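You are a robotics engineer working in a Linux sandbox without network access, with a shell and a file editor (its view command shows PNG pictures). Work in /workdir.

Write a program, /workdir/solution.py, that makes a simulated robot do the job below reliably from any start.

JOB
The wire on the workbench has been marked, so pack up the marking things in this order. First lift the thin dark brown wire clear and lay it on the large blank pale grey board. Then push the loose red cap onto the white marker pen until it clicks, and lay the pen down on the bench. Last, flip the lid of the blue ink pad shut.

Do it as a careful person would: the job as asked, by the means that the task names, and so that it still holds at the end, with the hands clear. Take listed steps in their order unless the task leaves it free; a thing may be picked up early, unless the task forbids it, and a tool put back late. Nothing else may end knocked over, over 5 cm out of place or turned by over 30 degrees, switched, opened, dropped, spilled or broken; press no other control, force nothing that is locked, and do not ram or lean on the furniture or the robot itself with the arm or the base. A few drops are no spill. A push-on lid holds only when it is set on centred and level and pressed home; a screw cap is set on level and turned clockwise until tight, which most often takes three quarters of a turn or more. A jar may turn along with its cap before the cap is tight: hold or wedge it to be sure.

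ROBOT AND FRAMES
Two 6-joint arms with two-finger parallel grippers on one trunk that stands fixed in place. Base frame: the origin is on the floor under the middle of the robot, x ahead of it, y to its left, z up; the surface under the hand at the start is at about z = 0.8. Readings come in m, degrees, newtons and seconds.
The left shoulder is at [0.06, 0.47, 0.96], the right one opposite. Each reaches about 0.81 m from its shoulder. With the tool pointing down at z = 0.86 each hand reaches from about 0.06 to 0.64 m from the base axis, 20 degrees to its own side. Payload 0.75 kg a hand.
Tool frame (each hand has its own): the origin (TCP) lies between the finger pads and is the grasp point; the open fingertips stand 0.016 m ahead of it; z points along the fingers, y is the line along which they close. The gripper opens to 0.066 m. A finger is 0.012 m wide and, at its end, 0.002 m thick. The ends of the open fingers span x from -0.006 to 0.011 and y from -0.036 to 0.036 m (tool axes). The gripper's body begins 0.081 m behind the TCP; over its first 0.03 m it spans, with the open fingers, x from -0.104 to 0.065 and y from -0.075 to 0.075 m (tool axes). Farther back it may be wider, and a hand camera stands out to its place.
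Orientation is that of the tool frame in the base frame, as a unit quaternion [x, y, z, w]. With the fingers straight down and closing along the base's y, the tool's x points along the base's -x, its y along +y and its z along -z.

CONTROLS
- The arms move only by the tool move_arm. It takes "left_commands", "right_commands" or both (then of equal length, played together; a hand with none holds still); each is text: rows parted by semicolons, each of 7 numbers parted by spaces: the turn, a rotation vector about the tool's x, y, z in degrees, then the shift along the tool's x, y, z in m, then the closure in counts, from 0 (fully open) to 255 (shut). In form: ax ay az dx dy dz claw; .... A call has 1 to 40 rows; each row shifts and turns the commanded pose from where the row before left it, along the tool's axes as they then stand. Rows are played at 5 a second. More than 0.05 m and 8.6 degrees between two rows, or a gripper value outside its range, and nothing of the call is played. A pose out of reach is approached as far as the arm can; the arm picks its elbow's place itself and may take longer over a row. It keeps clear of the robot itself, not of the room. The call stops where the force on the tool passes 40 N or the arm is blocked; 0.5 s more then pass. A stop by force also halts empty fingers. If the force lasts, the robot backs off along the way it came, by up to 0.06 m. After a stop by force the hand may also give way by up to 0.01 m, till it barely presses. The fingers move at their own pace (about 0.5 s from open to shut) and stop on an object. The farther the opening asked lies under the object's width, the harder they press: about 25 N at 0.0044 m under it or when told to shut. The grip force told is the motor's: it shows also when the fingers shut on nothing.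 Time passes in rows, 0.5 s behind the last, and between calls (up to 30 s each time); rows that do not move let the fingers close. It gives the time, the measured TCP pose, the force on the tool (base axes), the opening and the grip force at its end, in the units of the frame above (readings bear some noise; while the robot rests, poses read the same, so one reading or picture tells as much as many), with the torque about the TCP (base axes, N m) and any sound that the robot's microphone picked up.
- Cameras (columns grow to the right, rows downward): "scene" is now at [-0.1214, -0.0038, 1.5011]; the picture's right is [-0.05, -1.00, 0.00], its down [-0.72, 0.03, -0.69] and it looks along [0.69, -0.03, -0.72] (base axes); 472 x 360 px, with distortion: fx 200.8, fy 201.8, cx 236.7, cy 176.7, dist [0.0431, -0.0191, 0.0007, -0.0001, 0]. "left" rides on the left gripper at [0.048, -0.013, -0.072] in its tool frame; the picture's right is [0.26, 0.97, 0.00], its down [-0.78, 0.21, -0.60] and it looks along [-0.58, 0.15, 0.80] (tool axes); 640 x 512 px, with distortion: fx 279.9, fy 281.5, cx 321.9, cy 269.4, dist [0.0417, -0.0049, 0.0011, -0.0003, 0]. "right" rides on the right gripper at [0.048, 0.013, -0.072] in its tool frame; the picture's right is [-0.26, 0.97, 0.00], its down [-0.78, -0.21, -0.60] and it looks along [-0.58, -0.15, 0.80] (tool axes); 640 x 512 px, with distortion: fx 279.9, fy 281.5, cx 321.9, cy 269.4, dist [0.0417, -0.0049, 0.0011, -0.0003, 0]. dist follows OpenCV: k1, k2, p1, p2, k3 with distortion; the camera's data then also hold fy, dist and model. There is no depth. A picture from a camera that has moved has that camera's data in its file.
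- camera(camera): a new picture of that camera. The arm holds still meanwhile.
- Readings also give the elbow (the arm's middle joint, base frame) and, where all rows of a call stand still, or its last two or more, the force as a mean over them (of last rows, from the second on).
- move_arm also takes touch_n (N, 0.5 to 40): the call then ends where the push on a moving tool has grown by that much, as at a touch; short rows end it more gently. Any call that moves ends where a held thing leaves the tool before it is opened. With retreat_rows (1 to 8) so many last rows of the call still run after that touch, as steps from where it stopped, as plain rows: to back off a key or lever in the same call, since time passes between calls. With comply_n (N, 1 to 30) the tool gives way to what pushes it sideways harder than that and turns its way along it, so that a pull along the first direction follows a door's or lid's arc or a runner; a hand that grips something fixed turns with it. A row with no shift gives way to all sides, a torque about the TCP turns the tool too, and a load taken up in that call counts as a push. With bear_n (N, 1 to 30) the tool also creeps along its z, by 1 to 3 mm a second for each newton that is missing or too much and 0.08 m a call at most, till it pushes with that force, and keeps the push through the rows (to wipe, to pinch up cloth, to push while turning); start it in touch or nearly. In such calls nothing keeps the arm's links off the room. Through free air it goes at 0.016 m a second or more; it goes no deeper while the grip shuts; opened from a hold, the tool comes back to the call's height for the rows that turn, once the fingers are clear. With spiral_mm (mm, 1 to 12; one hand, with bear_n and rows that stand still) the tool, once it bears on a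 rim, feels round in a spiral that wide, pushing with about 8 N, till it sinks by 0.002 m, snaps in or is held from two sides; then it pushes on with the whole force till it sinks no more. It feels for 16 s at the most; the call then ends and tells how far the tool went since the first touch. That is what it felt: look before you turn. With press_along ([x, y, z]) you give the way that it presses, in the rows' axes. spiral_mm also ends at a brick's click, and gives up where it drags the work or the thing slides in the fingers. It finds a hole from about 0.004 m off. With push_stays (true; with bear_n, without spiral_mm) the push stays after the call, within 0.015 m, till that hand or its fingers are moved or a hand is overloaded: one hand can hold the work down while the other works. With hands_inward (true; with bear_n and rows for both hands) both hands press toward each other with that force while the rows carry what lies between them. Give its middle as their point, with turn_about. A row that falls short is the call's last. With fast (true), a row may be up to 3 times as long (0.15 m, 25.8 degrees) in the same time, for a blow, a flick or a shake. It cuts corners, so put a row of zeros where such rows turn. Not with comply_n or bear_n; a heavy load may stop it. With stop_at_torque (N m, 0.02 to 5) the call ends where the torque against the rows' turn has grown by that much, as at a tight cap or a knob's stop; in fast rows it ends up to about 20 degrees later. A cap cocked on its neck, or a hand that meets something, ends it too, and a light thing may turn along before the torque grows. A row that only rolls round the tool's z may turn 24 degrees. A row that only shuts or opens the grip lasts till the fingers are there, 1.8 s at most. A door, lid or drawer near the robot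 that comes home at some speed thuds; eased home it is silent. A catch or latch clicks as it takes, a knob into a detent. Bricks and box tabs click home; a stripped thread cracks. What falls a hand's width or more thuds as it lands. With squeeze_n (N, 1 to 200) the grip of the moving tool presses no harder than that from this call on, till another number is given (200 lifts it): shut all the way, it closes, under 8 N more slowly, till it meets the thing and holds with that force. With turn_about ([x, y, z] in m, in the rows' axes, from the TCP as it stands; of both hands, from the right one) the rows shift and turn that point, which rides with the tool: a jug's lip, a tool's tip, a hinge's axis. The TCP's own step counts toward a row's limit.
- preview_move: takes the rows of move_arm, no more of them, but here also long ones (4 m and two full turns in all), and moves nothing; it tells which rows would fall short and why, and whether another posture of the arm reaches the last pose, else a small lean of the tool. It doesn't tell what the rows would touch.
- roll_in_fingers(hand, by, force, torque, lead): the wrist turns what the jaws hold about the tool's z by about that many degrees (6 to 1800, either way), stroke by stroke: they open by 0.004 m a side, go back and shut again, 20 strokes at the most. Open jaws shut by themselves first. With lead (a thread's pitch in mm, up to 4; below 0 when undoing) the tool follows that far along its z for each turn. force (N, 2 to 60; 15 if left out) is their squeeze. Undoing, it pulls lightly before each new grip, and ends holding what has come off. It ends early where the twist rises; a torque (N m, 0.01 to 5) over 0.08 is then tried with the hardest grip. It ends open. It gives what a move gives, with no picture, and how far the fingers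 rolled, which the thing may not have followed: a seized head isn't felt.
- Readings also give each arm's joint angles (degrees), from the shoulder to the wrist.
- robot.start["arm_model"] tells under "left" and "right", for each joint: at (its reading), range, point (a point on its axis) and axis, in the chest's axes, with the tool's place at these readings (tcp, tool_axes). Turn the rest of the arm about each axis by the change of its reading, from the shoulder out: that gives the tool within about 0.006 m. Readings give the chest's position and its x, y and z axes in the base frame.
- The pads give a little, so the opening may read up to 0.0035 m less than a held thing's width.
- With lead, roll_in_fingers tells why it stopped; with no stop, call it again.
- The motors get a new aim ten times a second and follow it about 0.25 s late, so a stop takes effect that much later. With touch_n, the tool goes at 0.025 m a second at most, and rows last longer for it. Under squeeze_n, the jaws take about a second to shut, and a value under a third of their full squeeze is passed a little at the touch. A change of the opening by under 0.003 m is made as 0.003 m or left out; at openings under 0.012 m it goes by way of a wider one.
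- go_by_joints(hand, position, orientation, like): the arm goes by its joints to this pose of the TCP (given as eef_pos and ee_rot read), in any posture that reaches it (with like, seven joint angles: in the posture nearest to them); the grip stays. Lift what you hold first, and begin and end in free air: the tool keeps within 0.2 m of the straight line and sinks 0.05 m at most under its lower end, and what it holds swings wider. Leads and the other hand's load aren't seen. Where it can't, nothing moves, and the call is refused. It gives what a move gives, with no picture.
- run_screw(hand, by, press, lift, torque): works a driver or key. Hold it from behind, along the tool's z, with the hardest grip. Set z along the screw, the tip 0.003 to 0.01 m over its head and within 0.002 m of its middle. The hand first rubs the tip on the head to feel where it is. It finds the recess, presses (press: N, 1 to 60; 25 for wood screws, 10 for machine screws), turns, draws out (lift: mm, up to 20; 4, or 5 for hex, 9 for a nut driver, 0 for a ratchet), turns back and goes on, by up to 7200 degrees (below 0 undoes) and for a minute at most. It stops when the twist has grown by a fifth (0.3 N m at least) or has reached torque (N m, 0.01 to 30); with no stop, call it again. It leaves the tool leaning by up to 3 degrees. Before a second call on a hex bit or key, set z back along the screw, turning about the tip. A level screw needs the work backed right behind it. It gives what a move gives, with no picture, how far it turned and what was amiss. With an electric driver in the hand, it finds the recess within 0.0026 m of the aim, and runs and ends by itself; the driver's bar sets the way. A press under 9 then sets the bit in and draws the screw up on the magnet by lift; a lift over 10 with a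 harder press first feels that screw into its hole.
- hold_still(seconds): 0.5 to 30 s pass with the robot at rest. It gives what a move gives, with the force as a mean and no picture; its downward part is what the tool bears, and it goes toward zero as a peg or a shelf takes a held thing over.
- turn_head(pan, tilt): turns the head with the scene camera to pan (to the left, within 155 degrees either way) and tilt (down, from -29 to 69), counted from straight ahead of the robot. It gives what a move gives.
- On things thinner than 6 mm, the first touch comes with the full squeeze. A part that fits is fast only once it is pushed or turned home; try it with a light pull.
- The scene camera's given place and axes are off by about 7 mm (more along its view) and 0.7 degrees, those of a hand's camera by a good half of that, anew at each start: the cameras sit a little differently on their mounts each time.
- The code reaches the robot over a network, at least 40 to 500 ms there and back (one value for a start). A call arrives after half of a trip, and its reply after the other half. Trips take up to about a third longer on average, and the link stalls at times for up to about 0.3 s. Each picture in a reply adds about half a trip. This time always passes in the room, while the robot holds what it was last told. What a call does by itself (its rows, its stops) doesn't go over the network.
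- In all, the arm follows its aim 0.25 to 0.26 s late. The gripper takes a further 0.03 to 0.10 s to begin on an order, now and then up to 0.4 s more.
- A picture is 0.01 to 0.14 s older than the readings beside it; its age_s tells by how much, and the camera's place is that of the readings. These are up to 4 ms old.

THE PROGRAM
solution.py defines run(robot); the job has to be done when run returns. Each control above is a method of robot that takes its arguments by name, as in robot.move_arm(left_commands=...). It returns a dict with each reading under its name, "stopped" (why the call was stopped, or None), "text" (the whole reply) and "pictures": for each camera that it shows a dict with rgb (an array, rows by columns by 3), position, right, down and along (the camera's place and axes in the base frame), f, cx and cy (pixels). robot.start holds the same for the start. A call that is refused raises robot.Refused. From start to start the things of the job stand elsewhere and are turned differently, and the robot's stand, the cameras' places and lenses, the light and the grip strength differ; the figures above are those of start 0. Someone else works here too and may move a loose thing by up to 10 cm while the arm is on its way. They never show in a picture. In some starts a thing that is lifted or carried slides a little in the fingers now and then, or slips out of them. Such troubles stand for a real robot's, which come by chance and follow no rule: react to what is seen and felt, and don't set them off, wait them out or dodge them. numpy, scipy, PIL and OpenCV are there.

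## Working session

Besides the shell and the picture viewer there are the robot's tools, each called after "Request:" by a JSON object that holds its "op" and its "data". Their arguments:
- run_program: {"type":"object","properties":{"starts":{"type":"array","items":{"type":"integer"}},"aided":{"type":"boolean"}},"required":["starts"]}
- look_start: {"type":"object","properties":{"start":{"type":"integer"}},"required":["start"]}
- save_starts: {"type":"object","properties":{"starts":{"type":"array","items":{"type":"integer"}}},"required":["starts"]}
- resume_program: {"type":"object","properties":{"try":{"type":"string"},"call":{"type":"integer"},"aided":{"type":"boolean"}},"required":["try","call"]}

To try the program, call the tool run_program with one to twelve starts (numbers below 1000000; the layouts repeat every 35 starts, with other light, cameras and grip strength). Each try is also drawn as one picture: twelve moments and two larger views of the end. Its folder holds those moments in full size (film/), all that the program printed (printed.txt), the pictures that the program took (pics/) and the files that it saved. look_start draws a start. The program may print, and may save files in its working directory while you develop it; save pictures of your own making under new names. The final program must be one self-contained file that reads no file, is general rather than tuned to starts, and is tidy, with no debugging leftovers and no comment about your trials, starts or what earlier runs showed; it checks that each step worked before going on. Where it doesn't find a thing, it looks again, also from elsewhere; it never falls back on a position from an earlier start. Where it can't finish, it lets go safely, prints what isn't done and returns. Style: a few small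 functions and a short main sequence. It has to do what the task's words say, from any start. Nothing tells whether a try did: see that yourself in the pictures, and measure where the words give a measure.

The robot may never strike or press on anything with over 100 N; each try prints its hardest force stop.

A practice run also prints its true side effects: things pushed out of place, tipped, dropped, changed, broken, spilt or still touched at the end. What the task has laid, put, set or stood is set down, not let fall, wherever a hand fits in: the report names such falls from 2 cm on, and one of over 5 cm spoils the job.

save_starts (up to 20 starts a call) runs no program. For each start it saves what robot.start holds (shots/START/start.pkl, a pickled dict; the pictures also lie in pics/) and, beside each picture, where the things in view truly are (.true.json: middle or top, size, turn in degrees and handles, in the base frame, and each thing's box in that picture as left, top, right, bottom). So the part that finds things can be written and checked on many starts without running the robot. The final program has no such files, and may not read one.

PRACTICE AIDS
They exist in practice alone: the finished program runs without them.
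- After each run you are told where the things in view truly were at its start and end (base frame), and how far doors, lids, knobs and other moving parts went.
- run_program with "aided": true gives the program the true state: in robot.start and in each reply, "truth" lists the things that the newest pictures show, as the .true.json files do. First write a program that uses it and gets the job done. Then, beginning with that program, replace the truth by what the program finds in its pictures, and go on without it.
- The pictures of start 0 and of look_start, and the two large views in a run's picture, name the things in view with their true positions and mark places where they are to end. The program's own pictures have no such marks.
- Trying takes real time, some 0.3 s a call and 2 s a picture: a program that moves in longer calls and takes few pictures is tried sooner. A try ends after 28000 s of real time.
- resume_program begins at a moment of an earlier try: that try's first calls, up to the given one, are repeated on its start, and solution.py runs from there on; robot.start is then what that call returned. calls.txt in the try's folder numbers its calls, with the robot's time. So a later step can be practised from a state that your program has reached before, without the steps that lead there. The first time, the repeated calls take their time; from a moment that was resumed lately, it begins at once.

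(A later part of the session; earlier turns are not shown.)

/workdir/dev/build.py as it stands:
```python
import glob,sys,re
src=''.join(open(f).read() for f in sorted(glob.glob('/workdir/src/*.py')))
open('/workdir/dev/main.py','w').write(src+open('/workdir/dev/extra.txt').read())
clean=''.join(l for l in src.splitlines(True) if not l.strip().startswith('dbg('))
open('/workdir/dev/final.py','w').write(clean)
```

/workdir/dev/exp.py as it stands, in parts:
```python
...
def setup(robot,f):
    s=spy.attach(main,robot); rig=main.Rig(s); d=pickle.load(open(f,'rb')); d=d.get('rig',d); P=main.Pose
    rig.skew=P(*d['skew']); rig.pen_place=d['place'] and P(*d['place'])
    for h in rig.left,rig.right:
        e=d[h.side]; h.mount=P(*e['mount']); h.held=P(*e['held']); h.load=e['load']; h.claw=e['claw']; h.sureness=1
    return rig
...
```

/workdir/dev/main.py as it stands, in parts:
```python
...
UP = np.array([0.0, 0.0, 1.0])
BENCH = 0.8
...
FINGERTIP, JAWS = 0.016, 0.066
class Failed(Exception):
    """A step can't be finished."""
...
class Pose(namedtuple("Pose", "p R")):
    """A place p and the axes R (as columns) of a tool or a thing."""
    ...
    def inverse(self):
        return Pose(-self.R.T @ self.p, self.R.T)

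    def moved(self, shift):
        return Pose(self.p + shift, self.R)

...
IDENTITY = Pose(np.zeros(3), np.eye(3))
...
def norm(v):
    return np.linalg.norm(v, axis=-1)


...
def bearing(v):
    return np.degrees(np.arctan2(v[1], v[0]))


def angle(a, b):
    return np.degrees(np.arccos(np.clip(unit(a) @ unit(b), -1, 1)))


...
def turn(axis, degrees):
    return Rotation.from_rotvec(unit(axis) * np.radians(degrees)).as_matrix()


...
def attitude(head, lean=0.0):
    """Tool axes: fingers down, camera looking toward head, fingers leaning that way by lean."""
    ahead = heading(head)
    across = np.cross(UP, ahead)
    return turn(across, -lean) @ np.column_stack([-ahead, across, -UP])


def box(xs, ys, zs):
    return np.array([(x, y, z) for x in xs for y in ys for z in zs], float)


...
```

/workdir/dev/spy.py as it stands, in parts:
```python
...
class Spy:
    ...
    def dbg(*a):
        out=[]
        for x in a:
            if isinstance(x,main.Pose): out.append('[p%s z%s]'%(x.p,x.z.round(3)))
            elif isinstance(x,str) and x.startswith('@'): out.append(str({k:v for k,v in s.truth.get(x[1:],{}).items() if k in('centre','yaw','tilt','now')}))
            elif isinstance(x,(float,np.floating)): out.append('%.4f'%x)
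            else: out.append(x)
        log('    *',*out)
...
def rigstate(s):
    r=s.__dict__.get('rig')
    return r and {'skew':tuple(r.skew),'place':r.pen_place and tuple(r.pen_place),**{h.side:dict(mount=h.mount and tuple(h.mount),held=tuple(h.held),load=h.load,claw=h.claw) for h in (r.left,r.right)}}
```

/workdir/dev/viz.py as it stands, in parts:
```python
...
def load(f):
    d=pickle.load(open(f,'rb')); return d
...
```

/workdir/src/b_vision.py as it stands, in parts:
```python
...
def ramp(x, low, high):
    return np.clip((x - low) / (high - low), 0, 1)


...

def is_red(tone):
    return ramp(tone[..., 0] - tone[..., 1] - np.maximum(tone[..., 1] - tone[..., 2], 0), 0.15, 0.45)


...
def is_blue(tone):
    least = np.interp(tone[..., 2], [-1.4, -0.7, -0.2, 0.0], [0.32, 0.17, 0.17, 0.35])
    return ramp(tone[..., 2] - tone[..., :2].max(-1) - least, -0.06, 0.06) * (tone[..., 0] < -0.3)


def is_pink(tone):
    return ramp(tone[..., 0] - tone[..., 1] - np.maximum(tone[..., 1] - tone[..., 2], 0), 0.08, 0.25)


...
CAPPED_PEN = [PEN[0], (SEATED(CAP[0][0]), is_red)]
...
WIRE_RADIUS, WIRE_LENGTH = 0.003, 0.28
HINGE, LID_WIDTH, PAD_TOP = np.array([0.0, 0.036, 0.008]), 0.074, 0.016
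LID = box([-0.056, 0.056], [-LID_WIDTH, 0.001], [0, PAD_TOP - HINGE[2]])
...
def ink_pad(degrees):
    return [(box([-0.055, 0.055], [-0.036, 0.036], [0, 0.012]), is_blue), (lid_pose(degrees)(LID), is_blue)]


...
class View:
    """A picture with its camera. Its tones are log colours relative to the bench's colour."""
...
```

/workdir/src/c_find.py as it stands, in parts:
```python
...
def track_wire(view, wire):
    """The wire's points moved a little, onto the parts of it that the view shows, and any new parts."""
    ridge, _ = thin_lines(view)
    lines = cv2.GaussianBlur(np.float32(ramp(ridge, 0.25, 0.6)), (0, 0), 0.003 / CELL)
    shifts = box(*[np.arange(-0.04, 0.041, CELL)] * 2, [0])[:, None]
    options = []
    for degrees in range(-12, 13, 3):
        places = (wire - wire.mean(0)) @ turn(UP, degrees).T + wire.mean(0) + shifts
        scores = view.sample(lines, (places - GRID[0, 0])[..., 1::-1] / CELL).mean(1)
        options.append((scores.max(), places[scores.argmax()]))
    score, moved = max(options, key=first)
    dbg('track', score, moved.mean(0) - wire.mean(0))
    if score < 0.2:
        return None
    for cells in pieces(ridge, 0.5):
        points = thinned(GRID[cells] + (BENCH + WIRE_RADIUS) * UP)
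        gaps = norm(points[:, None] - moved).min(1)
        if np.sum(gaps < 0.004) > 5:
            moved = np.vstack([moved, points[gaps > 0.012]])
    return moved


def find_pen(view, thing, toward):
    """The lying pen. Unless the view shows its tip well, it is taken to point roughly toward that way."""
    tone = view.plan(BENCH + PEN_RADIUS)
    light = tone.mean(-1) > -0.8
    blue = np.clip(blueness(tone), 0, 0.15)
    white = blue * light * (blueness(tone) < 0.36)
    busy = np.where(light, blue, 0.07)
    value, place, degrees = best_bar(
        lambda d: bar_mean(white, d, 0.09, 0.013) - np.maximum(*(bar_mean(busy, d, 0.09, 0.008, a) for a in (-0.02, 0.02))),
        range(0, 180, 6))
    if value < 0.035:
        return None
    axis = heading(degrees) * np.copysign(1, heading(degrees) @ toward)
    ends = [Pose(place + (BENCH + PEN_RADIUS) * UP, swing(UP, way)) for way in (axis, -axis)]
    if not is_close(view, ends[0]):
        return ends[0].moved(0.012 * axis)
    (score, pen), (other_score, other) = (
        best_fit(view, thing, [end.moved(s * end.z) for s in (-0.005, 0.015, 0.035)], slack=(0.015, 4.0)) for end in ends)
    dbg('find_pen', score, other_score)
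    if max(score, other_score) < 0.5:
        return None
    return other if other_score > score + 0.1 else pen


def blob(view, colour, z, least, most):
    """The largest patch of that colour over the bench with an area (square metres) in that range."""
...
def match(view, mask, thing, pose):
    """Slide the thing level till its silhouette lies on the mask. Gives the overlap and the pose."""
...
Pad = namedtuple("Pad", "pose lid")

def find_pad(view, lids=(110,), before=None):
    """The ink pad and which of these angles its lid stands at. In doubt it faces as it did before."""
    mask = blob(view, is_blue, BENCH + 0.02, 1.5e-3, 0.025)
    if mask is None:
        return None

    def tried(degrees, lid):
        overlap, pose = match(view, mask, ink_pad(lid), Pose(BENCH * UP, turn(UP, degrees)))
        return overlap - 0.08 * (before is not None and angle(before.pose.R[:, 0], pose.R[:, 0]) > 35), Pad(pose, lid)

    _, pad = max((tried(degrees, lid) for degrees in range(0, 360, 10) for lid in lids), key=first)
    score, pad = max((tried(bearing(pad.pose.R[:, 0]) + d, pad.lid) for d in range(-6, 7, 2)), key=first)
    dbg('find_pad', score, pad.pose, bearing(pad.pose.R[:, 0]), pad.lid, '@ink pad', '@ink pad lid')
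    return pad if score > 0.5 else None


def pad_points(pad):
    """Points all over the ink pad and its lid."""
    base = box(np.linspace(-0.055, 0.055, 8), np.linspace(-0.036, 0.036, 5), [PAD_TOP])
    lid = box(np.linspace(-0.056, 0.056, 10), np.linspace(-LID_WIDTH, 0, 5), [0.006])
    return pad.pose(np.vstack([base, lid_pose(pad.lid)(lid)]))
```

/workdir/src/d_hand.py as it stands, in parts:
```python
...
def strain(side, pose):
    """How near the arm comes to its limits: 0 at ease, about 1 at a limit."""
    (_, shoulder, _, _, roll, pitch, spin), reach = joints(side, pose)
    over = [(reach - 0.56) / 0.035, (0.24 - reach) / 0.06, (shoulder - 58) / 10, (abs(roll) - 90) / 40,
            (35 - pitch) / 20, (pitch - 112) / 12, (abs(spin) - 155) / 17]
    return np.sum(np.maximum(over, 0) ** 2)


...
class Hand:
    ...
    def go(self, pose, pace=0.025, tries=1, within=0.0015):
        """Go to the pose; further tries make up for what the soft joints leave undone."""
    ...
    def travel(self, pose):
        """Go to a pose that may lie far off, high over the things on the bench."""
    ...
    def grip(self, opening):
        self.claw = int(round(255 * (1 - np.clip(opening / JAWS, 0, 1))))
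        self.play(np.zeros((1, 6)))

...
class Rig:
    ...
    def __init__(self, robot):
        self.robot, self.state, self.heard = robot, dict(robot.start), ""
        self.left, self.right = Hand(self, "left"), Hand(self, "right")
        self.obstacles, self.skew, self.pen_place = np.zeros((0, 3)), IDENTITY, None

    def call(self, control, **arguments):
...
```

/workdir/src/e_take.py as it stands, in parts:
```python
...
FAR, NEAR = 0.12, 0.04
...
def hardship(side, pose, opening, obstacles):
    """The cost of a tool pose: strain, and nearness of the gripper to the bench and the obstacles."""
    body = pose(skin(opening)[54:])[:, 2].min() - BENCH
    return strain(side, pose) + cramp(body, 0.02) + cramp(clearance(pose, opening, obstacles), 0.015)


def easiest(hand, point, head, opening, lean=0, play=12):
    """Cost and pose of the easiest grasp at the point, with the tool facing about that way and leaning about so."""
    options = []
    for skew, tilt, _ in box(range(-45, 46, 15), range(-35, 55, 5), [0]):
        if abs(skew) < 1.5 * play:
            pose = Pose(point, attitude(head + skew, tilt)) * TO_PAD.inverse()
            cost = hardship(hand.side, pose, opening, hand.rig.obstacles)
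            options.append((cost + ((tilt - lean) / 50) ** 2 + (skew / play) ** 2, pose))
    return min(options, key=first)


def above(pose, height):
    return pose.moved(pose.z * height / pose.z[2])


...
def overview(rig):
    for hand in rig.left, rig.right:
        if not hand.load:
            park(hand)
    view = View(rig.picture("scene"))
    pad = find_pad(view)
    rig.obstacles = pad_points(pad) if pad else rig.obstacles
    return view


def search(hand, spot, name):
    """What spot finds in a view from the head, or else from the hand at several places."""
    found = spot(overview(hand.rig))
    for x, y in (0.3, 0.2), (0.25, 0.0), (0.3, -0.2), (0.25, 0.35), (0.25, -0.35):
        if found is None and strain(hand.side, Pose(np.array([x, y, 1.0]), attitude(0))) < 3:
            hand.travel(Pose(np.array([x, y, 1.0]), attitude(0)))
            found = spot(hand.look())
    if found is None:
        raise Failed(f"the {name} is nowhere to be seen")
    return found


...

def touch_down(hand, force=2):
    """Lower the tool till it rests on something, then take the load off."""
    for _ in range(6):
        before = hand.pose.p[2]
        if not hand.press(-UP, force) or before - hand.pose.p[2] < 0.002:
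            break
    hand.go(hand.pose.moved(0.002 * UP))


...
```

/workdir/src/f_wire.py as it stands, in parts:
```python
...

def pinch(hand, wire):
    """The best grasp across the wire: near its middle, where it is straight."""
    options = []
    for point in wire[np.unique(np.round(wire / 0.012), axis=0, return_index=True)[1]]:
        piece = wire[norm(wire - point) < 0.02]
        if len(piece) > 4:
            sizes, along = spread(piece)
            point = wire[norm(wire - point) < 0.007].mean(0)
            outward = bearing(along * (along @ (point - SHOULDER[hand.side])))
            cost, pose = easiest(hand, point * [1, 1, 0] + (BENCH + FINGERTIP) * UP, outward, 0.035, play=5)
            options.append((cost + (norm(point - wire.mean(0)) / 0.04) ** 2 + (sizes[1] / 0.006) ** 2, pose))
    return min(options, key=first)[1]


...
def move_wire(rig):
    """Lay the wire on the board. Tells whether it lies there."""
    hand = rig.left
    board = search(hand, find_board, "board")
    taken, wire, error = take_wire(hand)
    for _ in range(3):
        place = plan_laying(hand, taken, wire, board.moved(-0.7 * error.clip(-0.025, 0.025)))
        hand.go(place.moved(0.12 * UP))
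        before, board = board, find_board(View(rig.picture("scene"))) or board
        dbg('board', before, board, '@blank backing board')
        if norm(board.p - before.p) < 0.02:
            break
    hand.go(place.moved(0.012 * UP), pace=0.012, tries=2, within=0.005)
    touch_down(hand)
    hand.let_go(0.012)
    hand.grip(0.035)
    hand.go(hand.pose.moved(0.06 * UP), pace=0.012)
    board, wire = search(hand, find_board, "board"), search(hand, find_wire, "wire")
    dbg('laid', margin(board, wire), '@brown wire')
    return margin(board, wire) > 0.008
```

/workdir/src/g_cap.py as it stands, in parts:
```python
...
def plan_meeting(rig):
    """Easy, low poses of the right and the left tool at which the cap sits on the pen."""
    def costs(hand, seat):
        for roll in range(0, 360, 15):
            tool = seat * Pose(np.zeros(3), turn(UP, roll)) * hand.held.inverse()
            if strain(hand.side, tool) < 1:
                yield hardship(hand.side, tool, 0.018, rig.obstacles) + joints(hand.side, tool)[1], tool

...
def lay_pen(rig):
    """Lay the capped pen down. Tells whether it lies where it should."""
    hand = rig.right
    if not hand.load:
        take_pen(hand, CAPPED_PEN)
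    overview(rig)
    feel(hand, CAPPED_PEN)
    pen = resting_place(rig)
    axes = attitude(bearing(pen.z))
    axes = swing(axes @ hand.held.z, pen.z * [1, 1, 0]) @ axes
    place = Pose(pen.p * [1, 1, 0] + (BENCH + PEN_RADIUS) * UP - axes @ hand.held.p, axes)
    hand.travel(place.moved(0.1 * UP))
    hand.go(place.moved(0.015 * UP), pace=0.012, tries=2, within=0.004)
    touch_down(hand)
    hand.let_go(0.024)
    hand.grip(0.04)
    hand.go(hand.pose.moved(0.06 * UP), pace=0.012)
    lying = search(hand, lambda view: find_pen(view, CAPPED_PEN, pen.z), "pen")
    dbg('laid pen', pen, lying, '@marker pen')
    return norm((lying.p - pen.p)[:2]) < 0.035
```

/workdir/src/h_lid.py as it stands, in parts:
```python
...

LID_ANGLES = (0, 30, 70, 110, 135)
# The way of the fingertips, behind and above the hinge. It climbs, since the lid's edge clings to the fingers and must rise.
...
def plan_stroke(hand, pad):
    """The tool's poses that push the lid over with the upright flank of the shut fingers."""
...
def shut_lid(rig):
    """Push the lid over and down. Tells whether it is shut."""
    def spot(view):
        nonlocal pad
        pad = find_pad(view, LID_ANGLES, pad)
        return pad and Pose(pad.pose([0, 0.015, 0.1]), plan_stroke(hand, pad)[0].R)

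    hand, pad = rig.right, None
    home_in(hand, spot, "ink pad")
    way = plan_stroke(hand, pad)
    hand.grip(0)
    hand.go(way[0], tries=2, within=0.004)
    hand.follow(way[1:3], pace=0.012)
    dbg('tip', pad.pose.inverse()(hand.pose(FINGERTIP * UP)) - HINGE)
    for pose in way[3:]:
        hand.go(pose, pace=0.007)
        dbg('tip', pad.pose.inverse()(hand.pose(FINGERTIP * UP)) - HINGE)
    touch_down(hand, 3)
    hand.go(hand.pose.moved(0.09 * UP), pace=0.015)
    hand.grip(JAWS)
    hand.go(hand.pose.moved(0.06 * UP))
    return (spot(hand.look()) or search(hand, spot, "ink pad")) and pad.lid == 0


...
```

```bash
cd /workdir; python3 - <<'E'
p='src/c_find.py'; s=open(p).read()
s=s.replace("busy = np.where(light, blue, 0.07)","busy = np.where(light, blue, 0.15)")
i=s.index('def find_pad('); j=s.index('def pad_points')
s=s[:i]+'''def find_pad(view, before, lids=None):
    """The ink pad, and which of these angles its lid stands at if it may have moved. In doubt it faces as before."""
    mask = blob(view, is_blue, BENCH + 0.02, 1.5e-3, 0.025)
    if mask is None:
        return None
    felt = is_felt(view.tone[mask]).mean()

    def tried(degrees, lid):
        overlap, pose = match(view, mask, ink_pad(lid), Pose(BENCH * UP, turn(UP, degrees)))
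        turned = before is not None and angle(before.pose.R[:, 0], pose.R[:, 0]) > 35
        return overlap - 0.08 * turned - felt * (lid == 0), Pad(pose, lid)

    lids = lids or [before.lid if before else LID_OPEN]
    _, pad = max((tried(degrees, lid) for degrees in range(0, 360, 10) for lid in lids), key=first)
    score, pad = max((tried(bearing(pad.pose.R[:, 0]) + d, pad.lid) for d in range(-6, 7, 2)), key=first)
    dbg('find_pad', score, felt, pad.pose, bearing(pad.pose.R[:, 0]), pad.lid, '@ink pad', '@ink pad lid')
    return pad if score > 0.5 else None


'''+s[j:]
open(p,'w').write(s)

p='src/b_vision.py'; s=open(p).read()
s=s.replace('''def is_pink(tone):
    return ramp(tone[..., 0] - tone[..., 1] - np.maximum(tone[..., 1] - tone[..., 2], 0), 0.08, 0.25)
''','''def is_felt(tone):
    return is_blue(tone) * ramp(-tone[..., 2], 0.35, 0.5) * ramp(tone[..., 0] - tone[..., 1], -0.22, -0.14)
''')
s=s.replace('''def is_red(tone):
    return ramp(tone[..., 0] - tone[..., 1] - np.maximum(tone[..., 1] - tone[..., 2], 0), 0.15, 0.45)
''','''def redness(tone):
    return tone[..., 0] - tone[..., 1] - np.maximum(tone[..., 1] - tone[..., 2], 0)


def is_red(tone):
    return ramp(redness(tone), 0.15, 0.45)


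def is_pink(tone):
    return ramp(redness(tone), 0.08, 0.25)
''')
s=s.replace("HINGE, LID_WIDTH, PAD_TOP = np.array([0.0, 0.036, 0.008]), 0.074, 0.016","HINGE, LID_WIDTH, LID_OPEN, PAD_TOP = np.array([0.0, 0.036, 0.008]), 0.074, 110, 0.016")
open(p,'w').write(s)

p='src/d_hand.py'; s=open(p).read()
s=s.replace("        self.obstacles, self.skew, self.pen_place = np.zeros((0, 3)), IDENTITY, None\n","""        self.pad, self.pen_place, self.skew = None, None, IDENTITY

    @property
    def obstacles(self):
        return pad_points(self.pad) if self.pad else np.zeros((0, 3))
""")
open(p,'w').write(s)

p='src/e_take.py'; s=open(p).read()
s=s.replace('''    pad = find_pad(view)
    rig.obstacles = pad_points(pad) if pad else rig.obstacles
''','''    rig.pad = find_pad(view, rig.pad) or rig.pad
''')
s=s.replace('''    options = []
    for skew, tilt, _ in box''','''    options, obstacles = [], hand.rig.obstacles
    for skew, tilt, _ in box''').replace("hardship(hand.side, pose, opening, hand.rig.obstacles)","hardship(hand.side, pose, opening, obstacles)")
i=s.index('def search('); j=s.index('def touch_down')
s=s[:i]+'''def look_round(hand, spot):
    """What spot finds in a view from the hand at one of several places."""
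    for x, y in (0.3, 0.0), (0.3, 0.2), (0.3, -0.2), (0.25, 0.35), (0.25, -0.35):
        pose = Pose(np.array([x, y, 1.0]), attitude(0))
        if strain(hand.side, pose) < 3:
            hand.travel(pose)
            found = spot(hand.look())
            if found is not None:
                return found
    return None


def search(hand, spot, name, head_first=True):
    """What spot finds in a view from the head or from the hand."""
    looks = [lambda: spot(overview(hand.rig)), lambda: look_round(hand, spot)]
    for look in looks if head_first else looks[::-1]:
        found = look()
        if found is not None:
            return found
    raise Failed(f"the {name} is nowhere to be seen")


def home_in(hand, spot, name):
    """Bring the open hand just over the grasp that spot finds, looking again on the way."""
    hand.grip(JAWS)
    grasp, height, misses = search(hand, spot, name), FAR, 0
    for _ in range(12):
        if height == FAR:
            hand.travel(above(grasp, FAR).moved(0.025 * grasp.R[:, 0]))
        else:
            hand.go(above(grasp, NEAR), tries=2, within=0.004)
        seen = spot(hand.look())
        dbg('home_in', name, height, grasp, seen)
        if seen is None:
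            if height == FAR:
                grasp, misses = search(hand, spot, name, head_first=misses % 2 == 0), misses + 1
            height = FAR
            continue
        off = norm(seen.p - grasp.p) + 0.001 * angle(seen.R[:, 1], grasp.R[:, 1])
        if height == NEAR and off < 0.025:
            return seen
        grasp, height = seen, NEAR if off < 0.06 else FAR
    raise Failed(f"the hand doesn't get to the {name}")


'''+s[j:]
open(p,'w').write(s)

p='src/f_wire.py'; s=open(p).read()
s=s.replace('''def pinch(hand, wire):
    """The best grasp across the wire: near its middle, where it is straight."""
    options = []
''','''def pinch(hand, wire):
    """The best grasp across the wire: near its middle, where it is straight, and below the hand once that is near."""
    options, is_near = [], hand.pose.p[2] < BENCH + 0.08
''')
s=s.replace('''            options.append((cost + (norm(point - wire.mean(0)) / 0.04) ** 2 + (sizes[1] / 0.006) ** 2, pose))''','''            cost += (norm(point - wire.mean(0)) / 0.04) ** 2 + (sizes[1] / 0.006) ** 2
            options.append((cost + is_near * (norm(hand.pose.inverse()(point)[:2]) / 0.02) ** 2, pose))''')
open(p,'w').write(s)

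p='src/g_cap.py'; s=open(p).read()
s=s.replace('''    hand.go(hand.pose.moved(0.06 * UP), pace=0.012)
    lying = search(hand, lambda view: find_pen(view, CAPPED_PEN, pen.z), "pen")
''','''    hand.go(hand.pose.moved(0.09 * UP), pace=0.012)
    hand.grip(JAWS)
    lying = spot(hand.look()) or search(hand, spot, "pen")
''').replace('''    """Lay the capped pen down. Tells whether it lies where it should."""
''','''    """Lay the capped pen down. Tells whether it lies where it should."""
    def spot(view):
        return find_pen(view, CAPPED_PEN, pen.z)

''')
s=s.replace('''    def costs(hand, seat):''','''    def costs(hand, seat):''').replace("0.018, rig.obstacles) + joints","0.018, obstacles) + joints").replace('''    options = []
    for place in box([0.38''','''    options, obstacles = [], rig.obstacles
    for place in box([0.38''')
open(p,'w').write(s)

p='src/h_lid.py'; s=open(p).read()
s=s.replace("LID_ANGLES = (0, 30, 70, 110, 135)","LID_ANGLES = (0, 30, 70, LID_OPEN, 135)")
s=s.replace('''        nonlocal pad
        pad = find_pad(view, LID_ANGLES, pad)
        return pad and Pose(pad.pose([0, 0.015, 0.1]), plan_stroke(hand, pad)[0].R)

    hand, pad = rig.right, None
    home_in(hand, spot, "ink pad")
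    way = plan_stroke(hand, pad)
''','''        pad = find_pad(view, rig.pad, lids)
        rig.pad = pad or rig.pad
        return pad and Pose(pad.pose([0, 0.015, 0.1]), plan_stroke(hand, pad)[0].R)

    hand, lids = rig.right, None
    home_in(hand, spot, "ink pad")
    way, lids = plan_stroke(hand, rig.pad), LID_ANGLES
''').replace("dbg('tip', pad.pose","dbg('tip', rig.pad.pose").replace("and pad.lid == 0","and rig.pad.lid == 0")
open(p,'w').write(s)
p='dev/spy.py'; s=open(p).read()
s=s.replace("'place':r.pen_place and","'pad':r.pad and (tuple(r.pad.pose),r.pad.lid),'place':r.pen_place and"); open(p,'w').write(s)
p='dev/exp.py'; s=open(p).read()
s=s.replace("    for h in rig.left","    rig.pad=d.get('pad') and main.Pad(P(*d['pad'][0]),d['pad'][1])\n    for h in rig.left"); open(p,'w').write(s)
E
python3 dev/build.py; cd dev; cat > t_pad2.py <<'E'
from replay import *
for r in sorted(glob.glob('../runs/0[12][16]_*')):
    g=sorted(glob.glob(r+'/*_right_shut_lid.pkl'))
    if not g: continue
    p=find_pad(View(load(sorted(glob.glob(r+'/*scene*'))[0])['pic']),None); out=[]
    fs=sorted(glob.glob(r+'/*.pkl')); k=max(i for i,f in enumerate(fs) if 'scene' in f)
    for f in fs[k:]:
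        M.dbg=lambda *a: out.append('%s %.2f f%.2f y%d l%d'%(f.split('_')[-2][:4],a[1],a[2],a[4],a[5]))
        find_pad(View(load(f)['pic']),p,LID_ANGLES)
    M.dbg=lambda *a:0
    print(r[8:],'%d'%bearing(p.pose.R[:,0]),' | '.join(out))
E
python3 t_pad2.py; grep -n "cap\b" ../runs/021_start77/log.txt | head -0; grep -n "bring_together" ../runs/021_start77/log.txt | cut -c1-110 | head -20; ls ../runs/021_start77/*.pkl | sed -n 12,18p
```

```text
016_start37 73 scen 0.72 f0.41 y75 l110 | home 0.83 f0.56 y67 l110 | home 0.72 f0.48 y69 l30 | shut 0.88 f0.03 y67 l0
016_start45 109 scen 0.69 f0.65 y103 l110 | home 0.89 f0.49 y105 l110 | home 0.85 f0.37 y109 l110 | shut 0.96 f0.01 y105 l0
016_start50 81 scen 0.67 f0.79 y89 l110 | home 0.97 f0.43 y89 l110 | home 0.89 f0.46 y89 l110 | home 0.84 f0.37 y93 l110 | shut 0.95 f0.01 y89 l0
016_start60 -70 scen 0.76 f0.40 y-90 l70 | home 0.96 f0.51 y-76 l110 | home 0.94 f0.47 y-76 l110 | home 0.86 f0.39 y-72 l110 | shut 0.96 f0.01 y-76 l0
016_start63 -156 scen 0.79 f0.34 y-160 l110 | home 0.80 f0.54 y-156 l30 | home 0.73 f0.49 y-160 l30 | shut 0.89 f0.00 y-154 l0
021_start45 109 scen 0.71 f0.65 y103 l110 | home 0.91 f0.59 y105 l110 | home 0.96 f0.43 y105 l110 | home 0.89 f0.51 y105 l110 | home 0.92 f0.37 y107 l110 | shut 0.96 f0.01 y105 l0
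021_start51 133 scen 0.81 f0.61 y133 l110 | home 0.90 f0.47 y127 l110 | home 0.87 f0.38 y127 l110 | shut 0.91 f0.01 y127 l0
021_start76 151 scen 0.77 f0.48 y151 l110 | home 0.87 f0.46 y151 l110 | home 0.89 f0.40 y151 l110 | shut 0.91 f0.01 y151 l0
021_start77 59 scen 0.81 f0.31 y55 l110 | home 0.87 f0.47 y47 l110 | home 0.85 f0.37 y51 l110 | shut 0.89 f0.01 y51 l0
73:#40 PIC 10 scene attempt/cap_pen/bring_together/take_cap/home_in/search/overview
76:#42 PIC 11 left attempt/cap_pen/bring_together/take_cap/home_in/look
80:#44 PIC 12 left attempt/cap_pen/bring_together/take_cap/home_in/look
83:#45 t54.9 bring_together/take_cap/go  L [0.3364 0.0017 0.8188] F[-8. 15.  2.] o0.0659 g0 
84:#46 t55.6 bring_together/take_cap/go  L [ 0.3379 -0.0005  0.8193] F[ 5. -7.  4.] o0.0659 g0 
85:#47 t56.4 bring_together/take_cap/go  L [0.3355 0.0033 0.8153] F[  6. -10.  -0.] o0.0659 g0 
86:#48 t57.2 bring_together/take_cap/go  L [0.3345 0.0053 0.8143] F[ 11. -15.  -4.] o0.0659 g0 
88:#50 t59.6 bring_together/take_cap/go  L [0.3318 0.0087 0.8641] F[-1.  3. -8.] o0.0166 g22 
89:#51 t61.4 cap_pen/bring_together/go  L [0.4196 0.1125 0.8964] F[ 13. -13.  -3.] o0.0166 g22 
91:#53 PIC 13 scene attempt/cap_pen/bring_together/take_pen/home_in/search/overview
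96:#56 PIC 14 right attempt/cap_pen/bring_together/take_pen/home_in/look
101:#58 PIC 15 right attempt/cap_pen/bring_together/take_pen/home_in/look
112:#66 t79.2 bring_together/take_pen/go  R [ 0.2947 -0.1462  0.8609] F[ -1.  -2. -10.] o0.0173 g22 
113:#67 PIC 16 left attempt/cap_pen/bring_together/feel/look
115:#68 PIC 17 right attempt/cap_pen/bring_together/feel/look
118:#69 t84.1 bring_together/rise/go  L [0.4111 0.1278 0.9734] F[-1.  1. -9.] o0.0166 g22 
120:#71 t88.0 cap_pen/bring_together/travel  R [ 0.3764 -0.0347  0.9518] F[ 8.  7. -2.] o0.0173 g22 
121:#72 t88.9 cap_pen/bring_together/go  R [ 0.3808 -0.0347  0.9482] F[2. 1. 4.] o0.0173 g22 
122:#73 t90.9 cap_pen/bring_together/travel  L [0.3421 0.035  1.0417] F[ 6. -9. -2.] o0.0166 g22 
123:#74 t91.7 bring_together/travel/go  L [0.3393 0.0377 1.0592] F[ 1. -0. -8.] o0.0166 g22 
../runs/021_start77/012_left_home_in.pkl
../runs/021_start77/013_scene_overview.pkl
../runs/021_start77/014_right_home_in.pkl
../runs/021_start77/015_right_home_in.pkl
../runs/021_start77/016_left_feel.pkl
../runs/021_start77/017_right_feel.pkl
../runs/021_start77/018_left_sight.pkl
```

```bash
cd /workdir; ls; wc -l src/*.py; cat src/a_core.py src/b_vision.py
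```

```text
dev
old
pics
runs
shots
solution.py
src
start0
  101 src/a_core.py
  241 src/b_vision.py
  220 src/c_find.py
  173 src/d_hand.py
  116 src/e_take.py
   81 src/f_wire.py
  264 src/g_cap.py
   91 src/h_lid.py
 1287 total
"""Pack up the marking things: wire onto the board, cap onto the pen, ink pad shut."""
from collections import namedtuple

import cv2
import numpy as np
from scipy import ndimage
from scipy.optimize import least_squares
from scipy.spatial.transform import Rotation

UP = np.array([0.0, 0.0, 1.0])
BENCH = 0.8
SHOULDER = {"left": np.array([0.06, 0.47, 0.96]), "right": np.array([0.06, -0.47, 0.96])}
UPPER_ARM, FOREARM, WRIST = 0.306, 0.3, 0.2
FINGERTIP, JAWS = 0.016, 0.066


class Failed(Exception):
    """A step can't be finished."""


class Slipped(Exception):
    """A held thing has left the fingers."""


# ---------------------------------------------------------------- geometry

class Pose(namedtuple("Pose", "p R")):
    """A place p and the axes R (as columns) of a tool or a thing."""

    def __call__(self, points):
        return np.asarray(points) @ self.R.T + self.p

    def __mul__(self, other):
        return Pose(self(other.p), self.R @ other.R)

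    def inverse(self):
        return Pose(-self.R.T @ self.p, self.R.T)

    def moved(self, shift):
        return Pose(self.p + shift, self.R)

    @property
    def z(self):
        return self.R[:, 2]


IDENTITY = Pose(np.zeros(3), np.eye(3))


def first(option):
    return option[0]


def norm(v):
    return np.linalg.norm(v, axis=-1)


def unit(v):
    return np.asarray(v, float) / np.expand_dims(norm(v) + 1e-12, -1)


def heading(degrees):
    return np.array([np.cos(np.radians(degrees)), np.sin(np.radians(degrees)), 0.0])


def bearing(v):
    return np.degrees(np.arctan2(v[1], v[0]))


def angle(a, b):
    return np.degrees(np.arccos(np.clip(unit(a) @ unit(b), -1, 1)))


def twist(a, b, axis):
    """The angle from a to b round the axis."""
    return np.degrees(np.arctan2(np.cross(a, b) @ axis, a @ b - (a @ axis) * (b @ axis)))


def turn(axis, degrees):
    return Rotation.from_rotvec(unit(axis) * np.radians(degrees)).as_matrix()


def swing(a, b):
    """The least rotation that takes direction a to direction b."""
    return turn(np.cross(a, b) + [1e-9, 0, 0], angle(a, b))


def attitude(head, lean=0.0):
    """Tool axes: fingers down, camera looking toward head, fingers leaning that way by lean."""
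    ahead = heading(head)
    across = np.cross(UP, ahead)
    return turn(across, -lean) @ np.column_stack([-ahead, across, -UP])


def box(xs, ys, zs):
    return np.array([(x, y, z) for x in xs for y in ys for z in zs], float)


def lathe(*profile):
    """Corner points of a convex turned part, from (place along z, radius) pairs."""
    return np.array([r * heading(a) + z * UP for z, r in profile for a in range(0, 360, 9)])


# ---------------------------------------------------------------- pictures

def ramp(x, low, high):
    return np.clip((x - low) / (high - low), 0, 1)


def blueness(tone):
    return tone[..., 2] - tone[..., 0]


def redness(tone):
    return tone[..., 0] - tone[..., 1] - np.maximum(tone[..., 1] - tone[..., 2], 0)


def is_red(tone):
    return ramp(redness(tone), 0.15, 0.45)


def is_pink(tone):
    return ramp(redness(tone), 0.08, 0.25)


def is_white(tone):
    return ramp(blueness(tone), 0.02, 0.12) * ramp(tone.mean(-1), -1.4, -0.9)


def is_pale(tone):
    return ramp(blueness(tone), -0.35, -0.15) * ramp(tone.mean(-1), -1.5, -1.1)


def is_dark(tone):
    return ramp(-tone.max(-1), 0.45, 0.8)


def is_black(tone):
    return ramp(-tone.max(-1), 0.9, 1.4)


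def is_blue(tone):
    least = np.interp(tone[..., 2], [-1.4, -0.7, -0.2, 0.0], [0.32, 0.17, 0.17, 0.35])
    return ramp(tone[..., 2] - tone[..., :2].max(-1) - least, -0.06, 0.06) * (tone[..., 0] < -0.3)


def is_felt(tone):
    return is_blue(tone) * ramp(-tone[..., 2], 0.35, 0.5) * ramp(tone[..., 0] - tone[..., 1], -0.22, -0.14)


# A thing is a list of convex parts, each with a test of its colour.
PEN_RADIUS, PEN_SHOULDER, PEN_NIB = 0.00905, 0.0338, 0.061
PEN = [(lathe((-0.061, 0.008), (-0.06, PEN_RADIUS), (PEN_SHOULDER, PEN_RADIUS)), is_white),
       (lathe((PEN_SHOULDER, 0.00585), (0.0494, 0.00585), (0.0533, 0.0032)), is_white),
       (lathe((0.0533, 0.00195), (0.059, 0.00195), (0.06, 0.0017), (0.0607, 0.001)), is_pink)]
HELD_PEN = [(part, is_pale if colour is is_white else colour) for part, colour in PEN]
CAP_RADIUS, CAP_HALF = 0.009, 0.02
CAP = [(lathe((-CAP_HALF, CAP_RADIUS), (CAP_HALF - 0.001, CAP_RADIUS), (CAP_HALF, 0.008)), is_red),
       (lathe((-CAP_HALF, 0.0064)), is_black)]
SEATED = Pose((PEN_SHOULDER + CAP_HALF) * UP, np.eye(3))
CAPPED_PEN = [PEN[0], (SEATED(CAP[0][0]), is_red)]
TIPS = [(np.vstack([box([-0.0025, 0.008], [side * 0.033, side * 0.035], [FINGERTIP]),
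                    box([-0.004, 0.012], [side * 0.033, side * 0.0475], [-0.008])]), is_dark) for side in (-1, 1)]
BOARD_HALF = np.array([0.17, 0.132])
WIRE_RADIUS, WIRE_LENGTH = 0.003, 0.28
HINGE, LID_WIDTH, LID_OPEN, PAD_TOP = np.array([0.0, 0.036, 0.008]), 0.074, 110, 0.016
LID = box([-0.056, 0.056], [-LID_WIDTH, 0.001], [0, PAD_TOP - HINGE[2]])


def lid_pose(degrees):
    return Pose(HINGE, turn([-1, 0, 0], degrees))


def ink_pad(degrees):
    return [(box([-0.055, 0.055], [-0.036, 0.036], [0, 0.012]), is_blue), (lid_pose(degrees)(LID), is_blue)]


CELL = 0.002
GRID = np.stack(np.meshgrid(np.arange(0.16, 0.88, CELL), np.arange(-0.58, 0.6, CELL), [0.0], indexing="ij"), -1)[:, :, 0]


class View:
    """A picture with its camera. Its tones are log colours relative to the bench's colour."""

    def __init__(self, picture):
        axes = np.column_stack([picture["right"], picture["down"], picture["along"]])
        self.pose = Pose(np.array(picture["position"]), Rotation.from_matrix(axes).as_matrix())
        self.lens = np.array([[picture["f"], 0, picture["cx"]],
                              [0, picture.get("fy", picture["f"]), picture["cy"]], [0, 0, 1]])
        self.dist = np.array(picture.get("dist", np.zeros(5)), float)
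        self.rgb = cv2.GaussianBlur(picture["rgb"].astype(np.float32), (0, 0), 0.6)
        self.bench = self.bench_colour()
        self.tone = self.tones(self.rgb)
        self.gripper = self.tone.max(-1) < -1.1
        self.hidden = np.zeros(self.rgb.shape[:2], np.uint8)

    def bench_colour(self):
        height, width = self.rgb.shape[:2]
        pixels = box(range(0, width, 8), range(0, height, 8), [0])[:, :2]
        spots = self.at_height(pixels, BENCH)
        on_bench = (abs(spots[:, 0] - 0.56) < 0.3) & (abs(spots[:, 1]) < 0.45)
        colours = self.sample(self.rgb, pixels[None])[0][on_bench | (on_bench.sum() < 50)]
        colours = colours[colours.sum(1) >= 0.7 * np.percentile(colours.sum(1), 95)]
        warmth = (colours[:, 0] + 8) / (colours[:, 2] + 8)
        return np.median(colours[warmth >= np.percentile(warmth, 90) - 0.1], axis=0)

    def tones(self, rgb):
        return np.log((rgb + 8) / (self.bench + 8))

    def pixels(self, points):
        local = self.pose.inverse()(points)
        flat = local[..., :2] / np.maximum(local[..., 2:], 1e-4)
        r2 = np.minimum(norm(flat)[..., None] ** 2, 3.0)
        k1, k2, p1, p2, k3 = self.dist
        flat = flat * (1 + r2 * (k1 + r2 * (k2 + r2 * k3)) + 2 * (flat @ [[p2], [p1]]).clip(-0.1, 0.1)) + r2 * [p2, p1]
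        return (flat * self.lens.diagonal()[:2] + self.lens[:2, 2]).clip(-2e4, 2e4)

    def rays(self, pixels):
        flat = cv2.undistortPoints(np.reshape(pixels, (-1, 1, 2)).astype(float), self.lens, self.dist)
        return (np.c_[flat[:, 0], np.ones(len(flat))] @ self.pose.R.T).reshape(np.shape(pixels)[:-1] + (3,))

    def at_height(self, pixels, z):
        rays = self.rays(pixels)
        return self.pose.p + rays * (z - self.pose.p[2]) / np.minimum(rays[..., 2:], -0.01)

    def shows(self, pixels):
        return self.sample(1 - self.hidden, pixels) > 0

    @staticmethod
    def sample(image, pixels):
        return cv2.remap(image, pixels.astype(np.float32), None, cv2.INTER_LINEAR)

    def tone_at(self, points):
        return self.sample(self.tone, self.pixels(points)[None])[0]

    def plan(self, z):
        """The tones as seen from straight above, on the GRID at height z."""
        return self.tones(self.sample(self.rgb, self.pixels(GRID + z * UP)))

    def silhouette(self, thing, pose):
        mask = np.zeros(self.rgb.shape[:2], np.uint8)
        for part, _ in thing:
            hull = cv2.convexHull(np.int32(8 * self.pixels(pose(part))))
            cv2.fillConvexPoly(mask, hull, 1, shift=3)
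        return mask


def outline(view, part, pose):
    """Points on the part's outline in the view, with their outward directions in the picture."""
    corners = pose(part)
    hull = cv2.convexHull(np.float32(view.pixels(corners)), returnPoints=False)[:, 0]
    ring = view.pixels(corners[hull])
    sides = np.roll(ring, -1, 0) - ring
    lengths = norm(sides) + 1e-9
    run = np.r_[0, np.cumsum(lengths)]
    at = np.linspace(0, run[-1], int(np.clip(run[-1] / 2.5, 30, 300)), endpoint=False)
    side = np.searchsorted(run, at, side="right") - 1
    share = ((at - run[side]) / lengths[side])[:, None]
    points = corners[hull][side] * (1 - share) + corners[np.roll(hull, -1)][side] * share
    return points, unit(sides[side][:, ::-1] * [1, -1])


def edge_likeness(view, inside, outside, colour):
    """How well the colours on the two sides of an edge suit a part of that colour."""
    shared = 0.7 if colour in (is_white, is_pale) else 0.95
    return colour(view.tones(inside)) * (1 - shared * colour(view.tones(outside)))


def find_edges(view, pixels, outward, colour, reach):
    """For each outline pixel: how far outward the thing's edge shows, and how clearly."""
    steps = np.arange(-reach - 2, reach + 2.1, 0.5)
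    lines = pixels[:, None] + steps[:, None] * outward[:, None]
    along = outward[:, None, ::-1] * [1, -1]
    rgb = sum(view.sample(view.rgb, lines + k * along) for k in (-1, 0, 1)) / 3
    jump = rgb[:, 6:-2] - rgb[:, 2:-6]
    jump = norm(jump - 0.6 * jump.mean(-1, keepdims=True))
    peak = jump >= ndimage.maximum_filter1d(jump, 5, axis=1)
    clear = peak * np.tanh(jump / 15) * edge_likeness(view, rgb[:, :-8], rgb[:, 8:], colour)
    best = np.argmax(clear * np.exp(-(steps[4:-4] / reach) ** 2), axis=1).clip(1, jump.shape[1] - 2)
    rows = np.arange(len(best))
    before, top, after = (jump[rows, best + k] for k in (-1, 0, 1))
    fine = (0.25 * (after - before) / np.maximum(2 * top - before - after, 1e-3)).clip(-0.25, 0.25)
    return steps[4:-4][best] + fine, clear[rows, best]


def outlines(view, thing, pose):
    """For each part: its colour, and the points of its outline that other parts don't cover, with their directions."""
    layers = [(norm(pose(part.mean(0)) - view.pose.p), colour, view.silhouette([(part, colour)], pose))
              for part, colour in thing]
    for (part, colour), (distance, _, _) in zip(thing, layers):
        points, outward = outline(view, part, pose)
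        beside = (view.pixels(points) + 2 * outward)[None]
        covers = [view.sample(mask, beside)[0] for far, shade, mask in layers if far < distance or shade is colour]
        free = ~np.any(covers, axis=0)
        if free.any():
            yield colour, points[free], outward[free]


def evidence(view, thing, pose, shifts, reach):
    """For each shift of the thing: how much of its parts' outlines then lies within reach pixels of a fitting edge."""
    total = np.zeros(len(shifts))
    for colour, points, outward in outlines(view, thing, pose):
        some = np.linspace(0, len(points) - 1, 24).astype(int)
        sides = [view.pixels(points[some] + shifts[:, None]) + k * outward[some] for k in (-reach, reach)]
        inside, outside = (view.sample(view.rgb, side) for side in sides)
        clear = np.tanh(norm(outside - inside) / 40) * edge_likeness(view, inside, outside, colour)
        total += (clear * view.shows(sides[0]) * view.shows(sides[1])).mean(1)
    return total


def edge_equations(view, thing, pose, reach):
    """Rows of: an outline point, its pixel shift per metre moved, the edge's offset there and its clarity."""
    found = [np.zeros((0, 8))]
    for colour, points, outward in outlines(view, thing, pose):
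        pixels = view.pixels(points)
        slopes = [((view.pixels(points + 1e-5 * d) - pixels) * outward).sum(1) / 1e-5 for d in np.eye(3)]
        rows = np.column_stack([points, *slopes, *find_edges(view, pixels, outward, colour, reach)])
        found.append(rows[view.shows(np.array([pixels - 3 * outward, pixels + 3 * outward])).all(0)])
    return np.vstack(found)


def fit(seen, frame, slack, reaches=(10, 8, 6, 4, 3, 3, 2, 2)):
    """The motion that lays a thing's outline on the edges in a view, and the share of the outline found.

    seen lists the view, the thing and its pose. A second such entry is moved the opposite way.
    slack is the doubt, in m and degrees, along and round the axes of the frame.
    """
    weight = np.r_[np.ones(3) / slack[0], np.ones(3) / np.radians(slack[1])] ** 2
    total, motion = np.zeros(6), IDENTITY
    for reach in reaches:
        found = [edge_equations(view, thing, move * pose, reach) * [1, 1, 1, sign, sign, sign, 1, 1]
                 for (view, thing, pose), move, sign in zip(seen, (motion, motion.inverse()), (1, -1))]
        rows = np.vstack(found)
        points, slopes, offsets, clarity = frame.inverse()(rows[:, :3]), rows[:, 3:6] @ frame.R, rows[:, 6], rows[:, 7]
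        slopes, step = np.c_[slopes, np.cross(points, slopes)], np.zeros(6)
        for scale in np.geomspace(reach, max(0.15 * reach, 1.0), 6):
            trust = 0.3 * clarity / (1 + ((offsets - slopes @ step) / scale) ** 2) ** 2
            step = np.linalg.solve(slopes.T * trust @ slopes + np.diag(weight),
                                   slopes.T * trust @ offsets - weight * total)
        total += step
        motion = frame * Pose(total[:3], Rotation.from_rotvec(total[3:]).as_matrix()) * frame.inverse()
    return motion, [np.sum((abs(rows[:, 6]) < 1) & (rows[:, 7] > 0.15)) / max(len(rows), 20) for rows in found]
```

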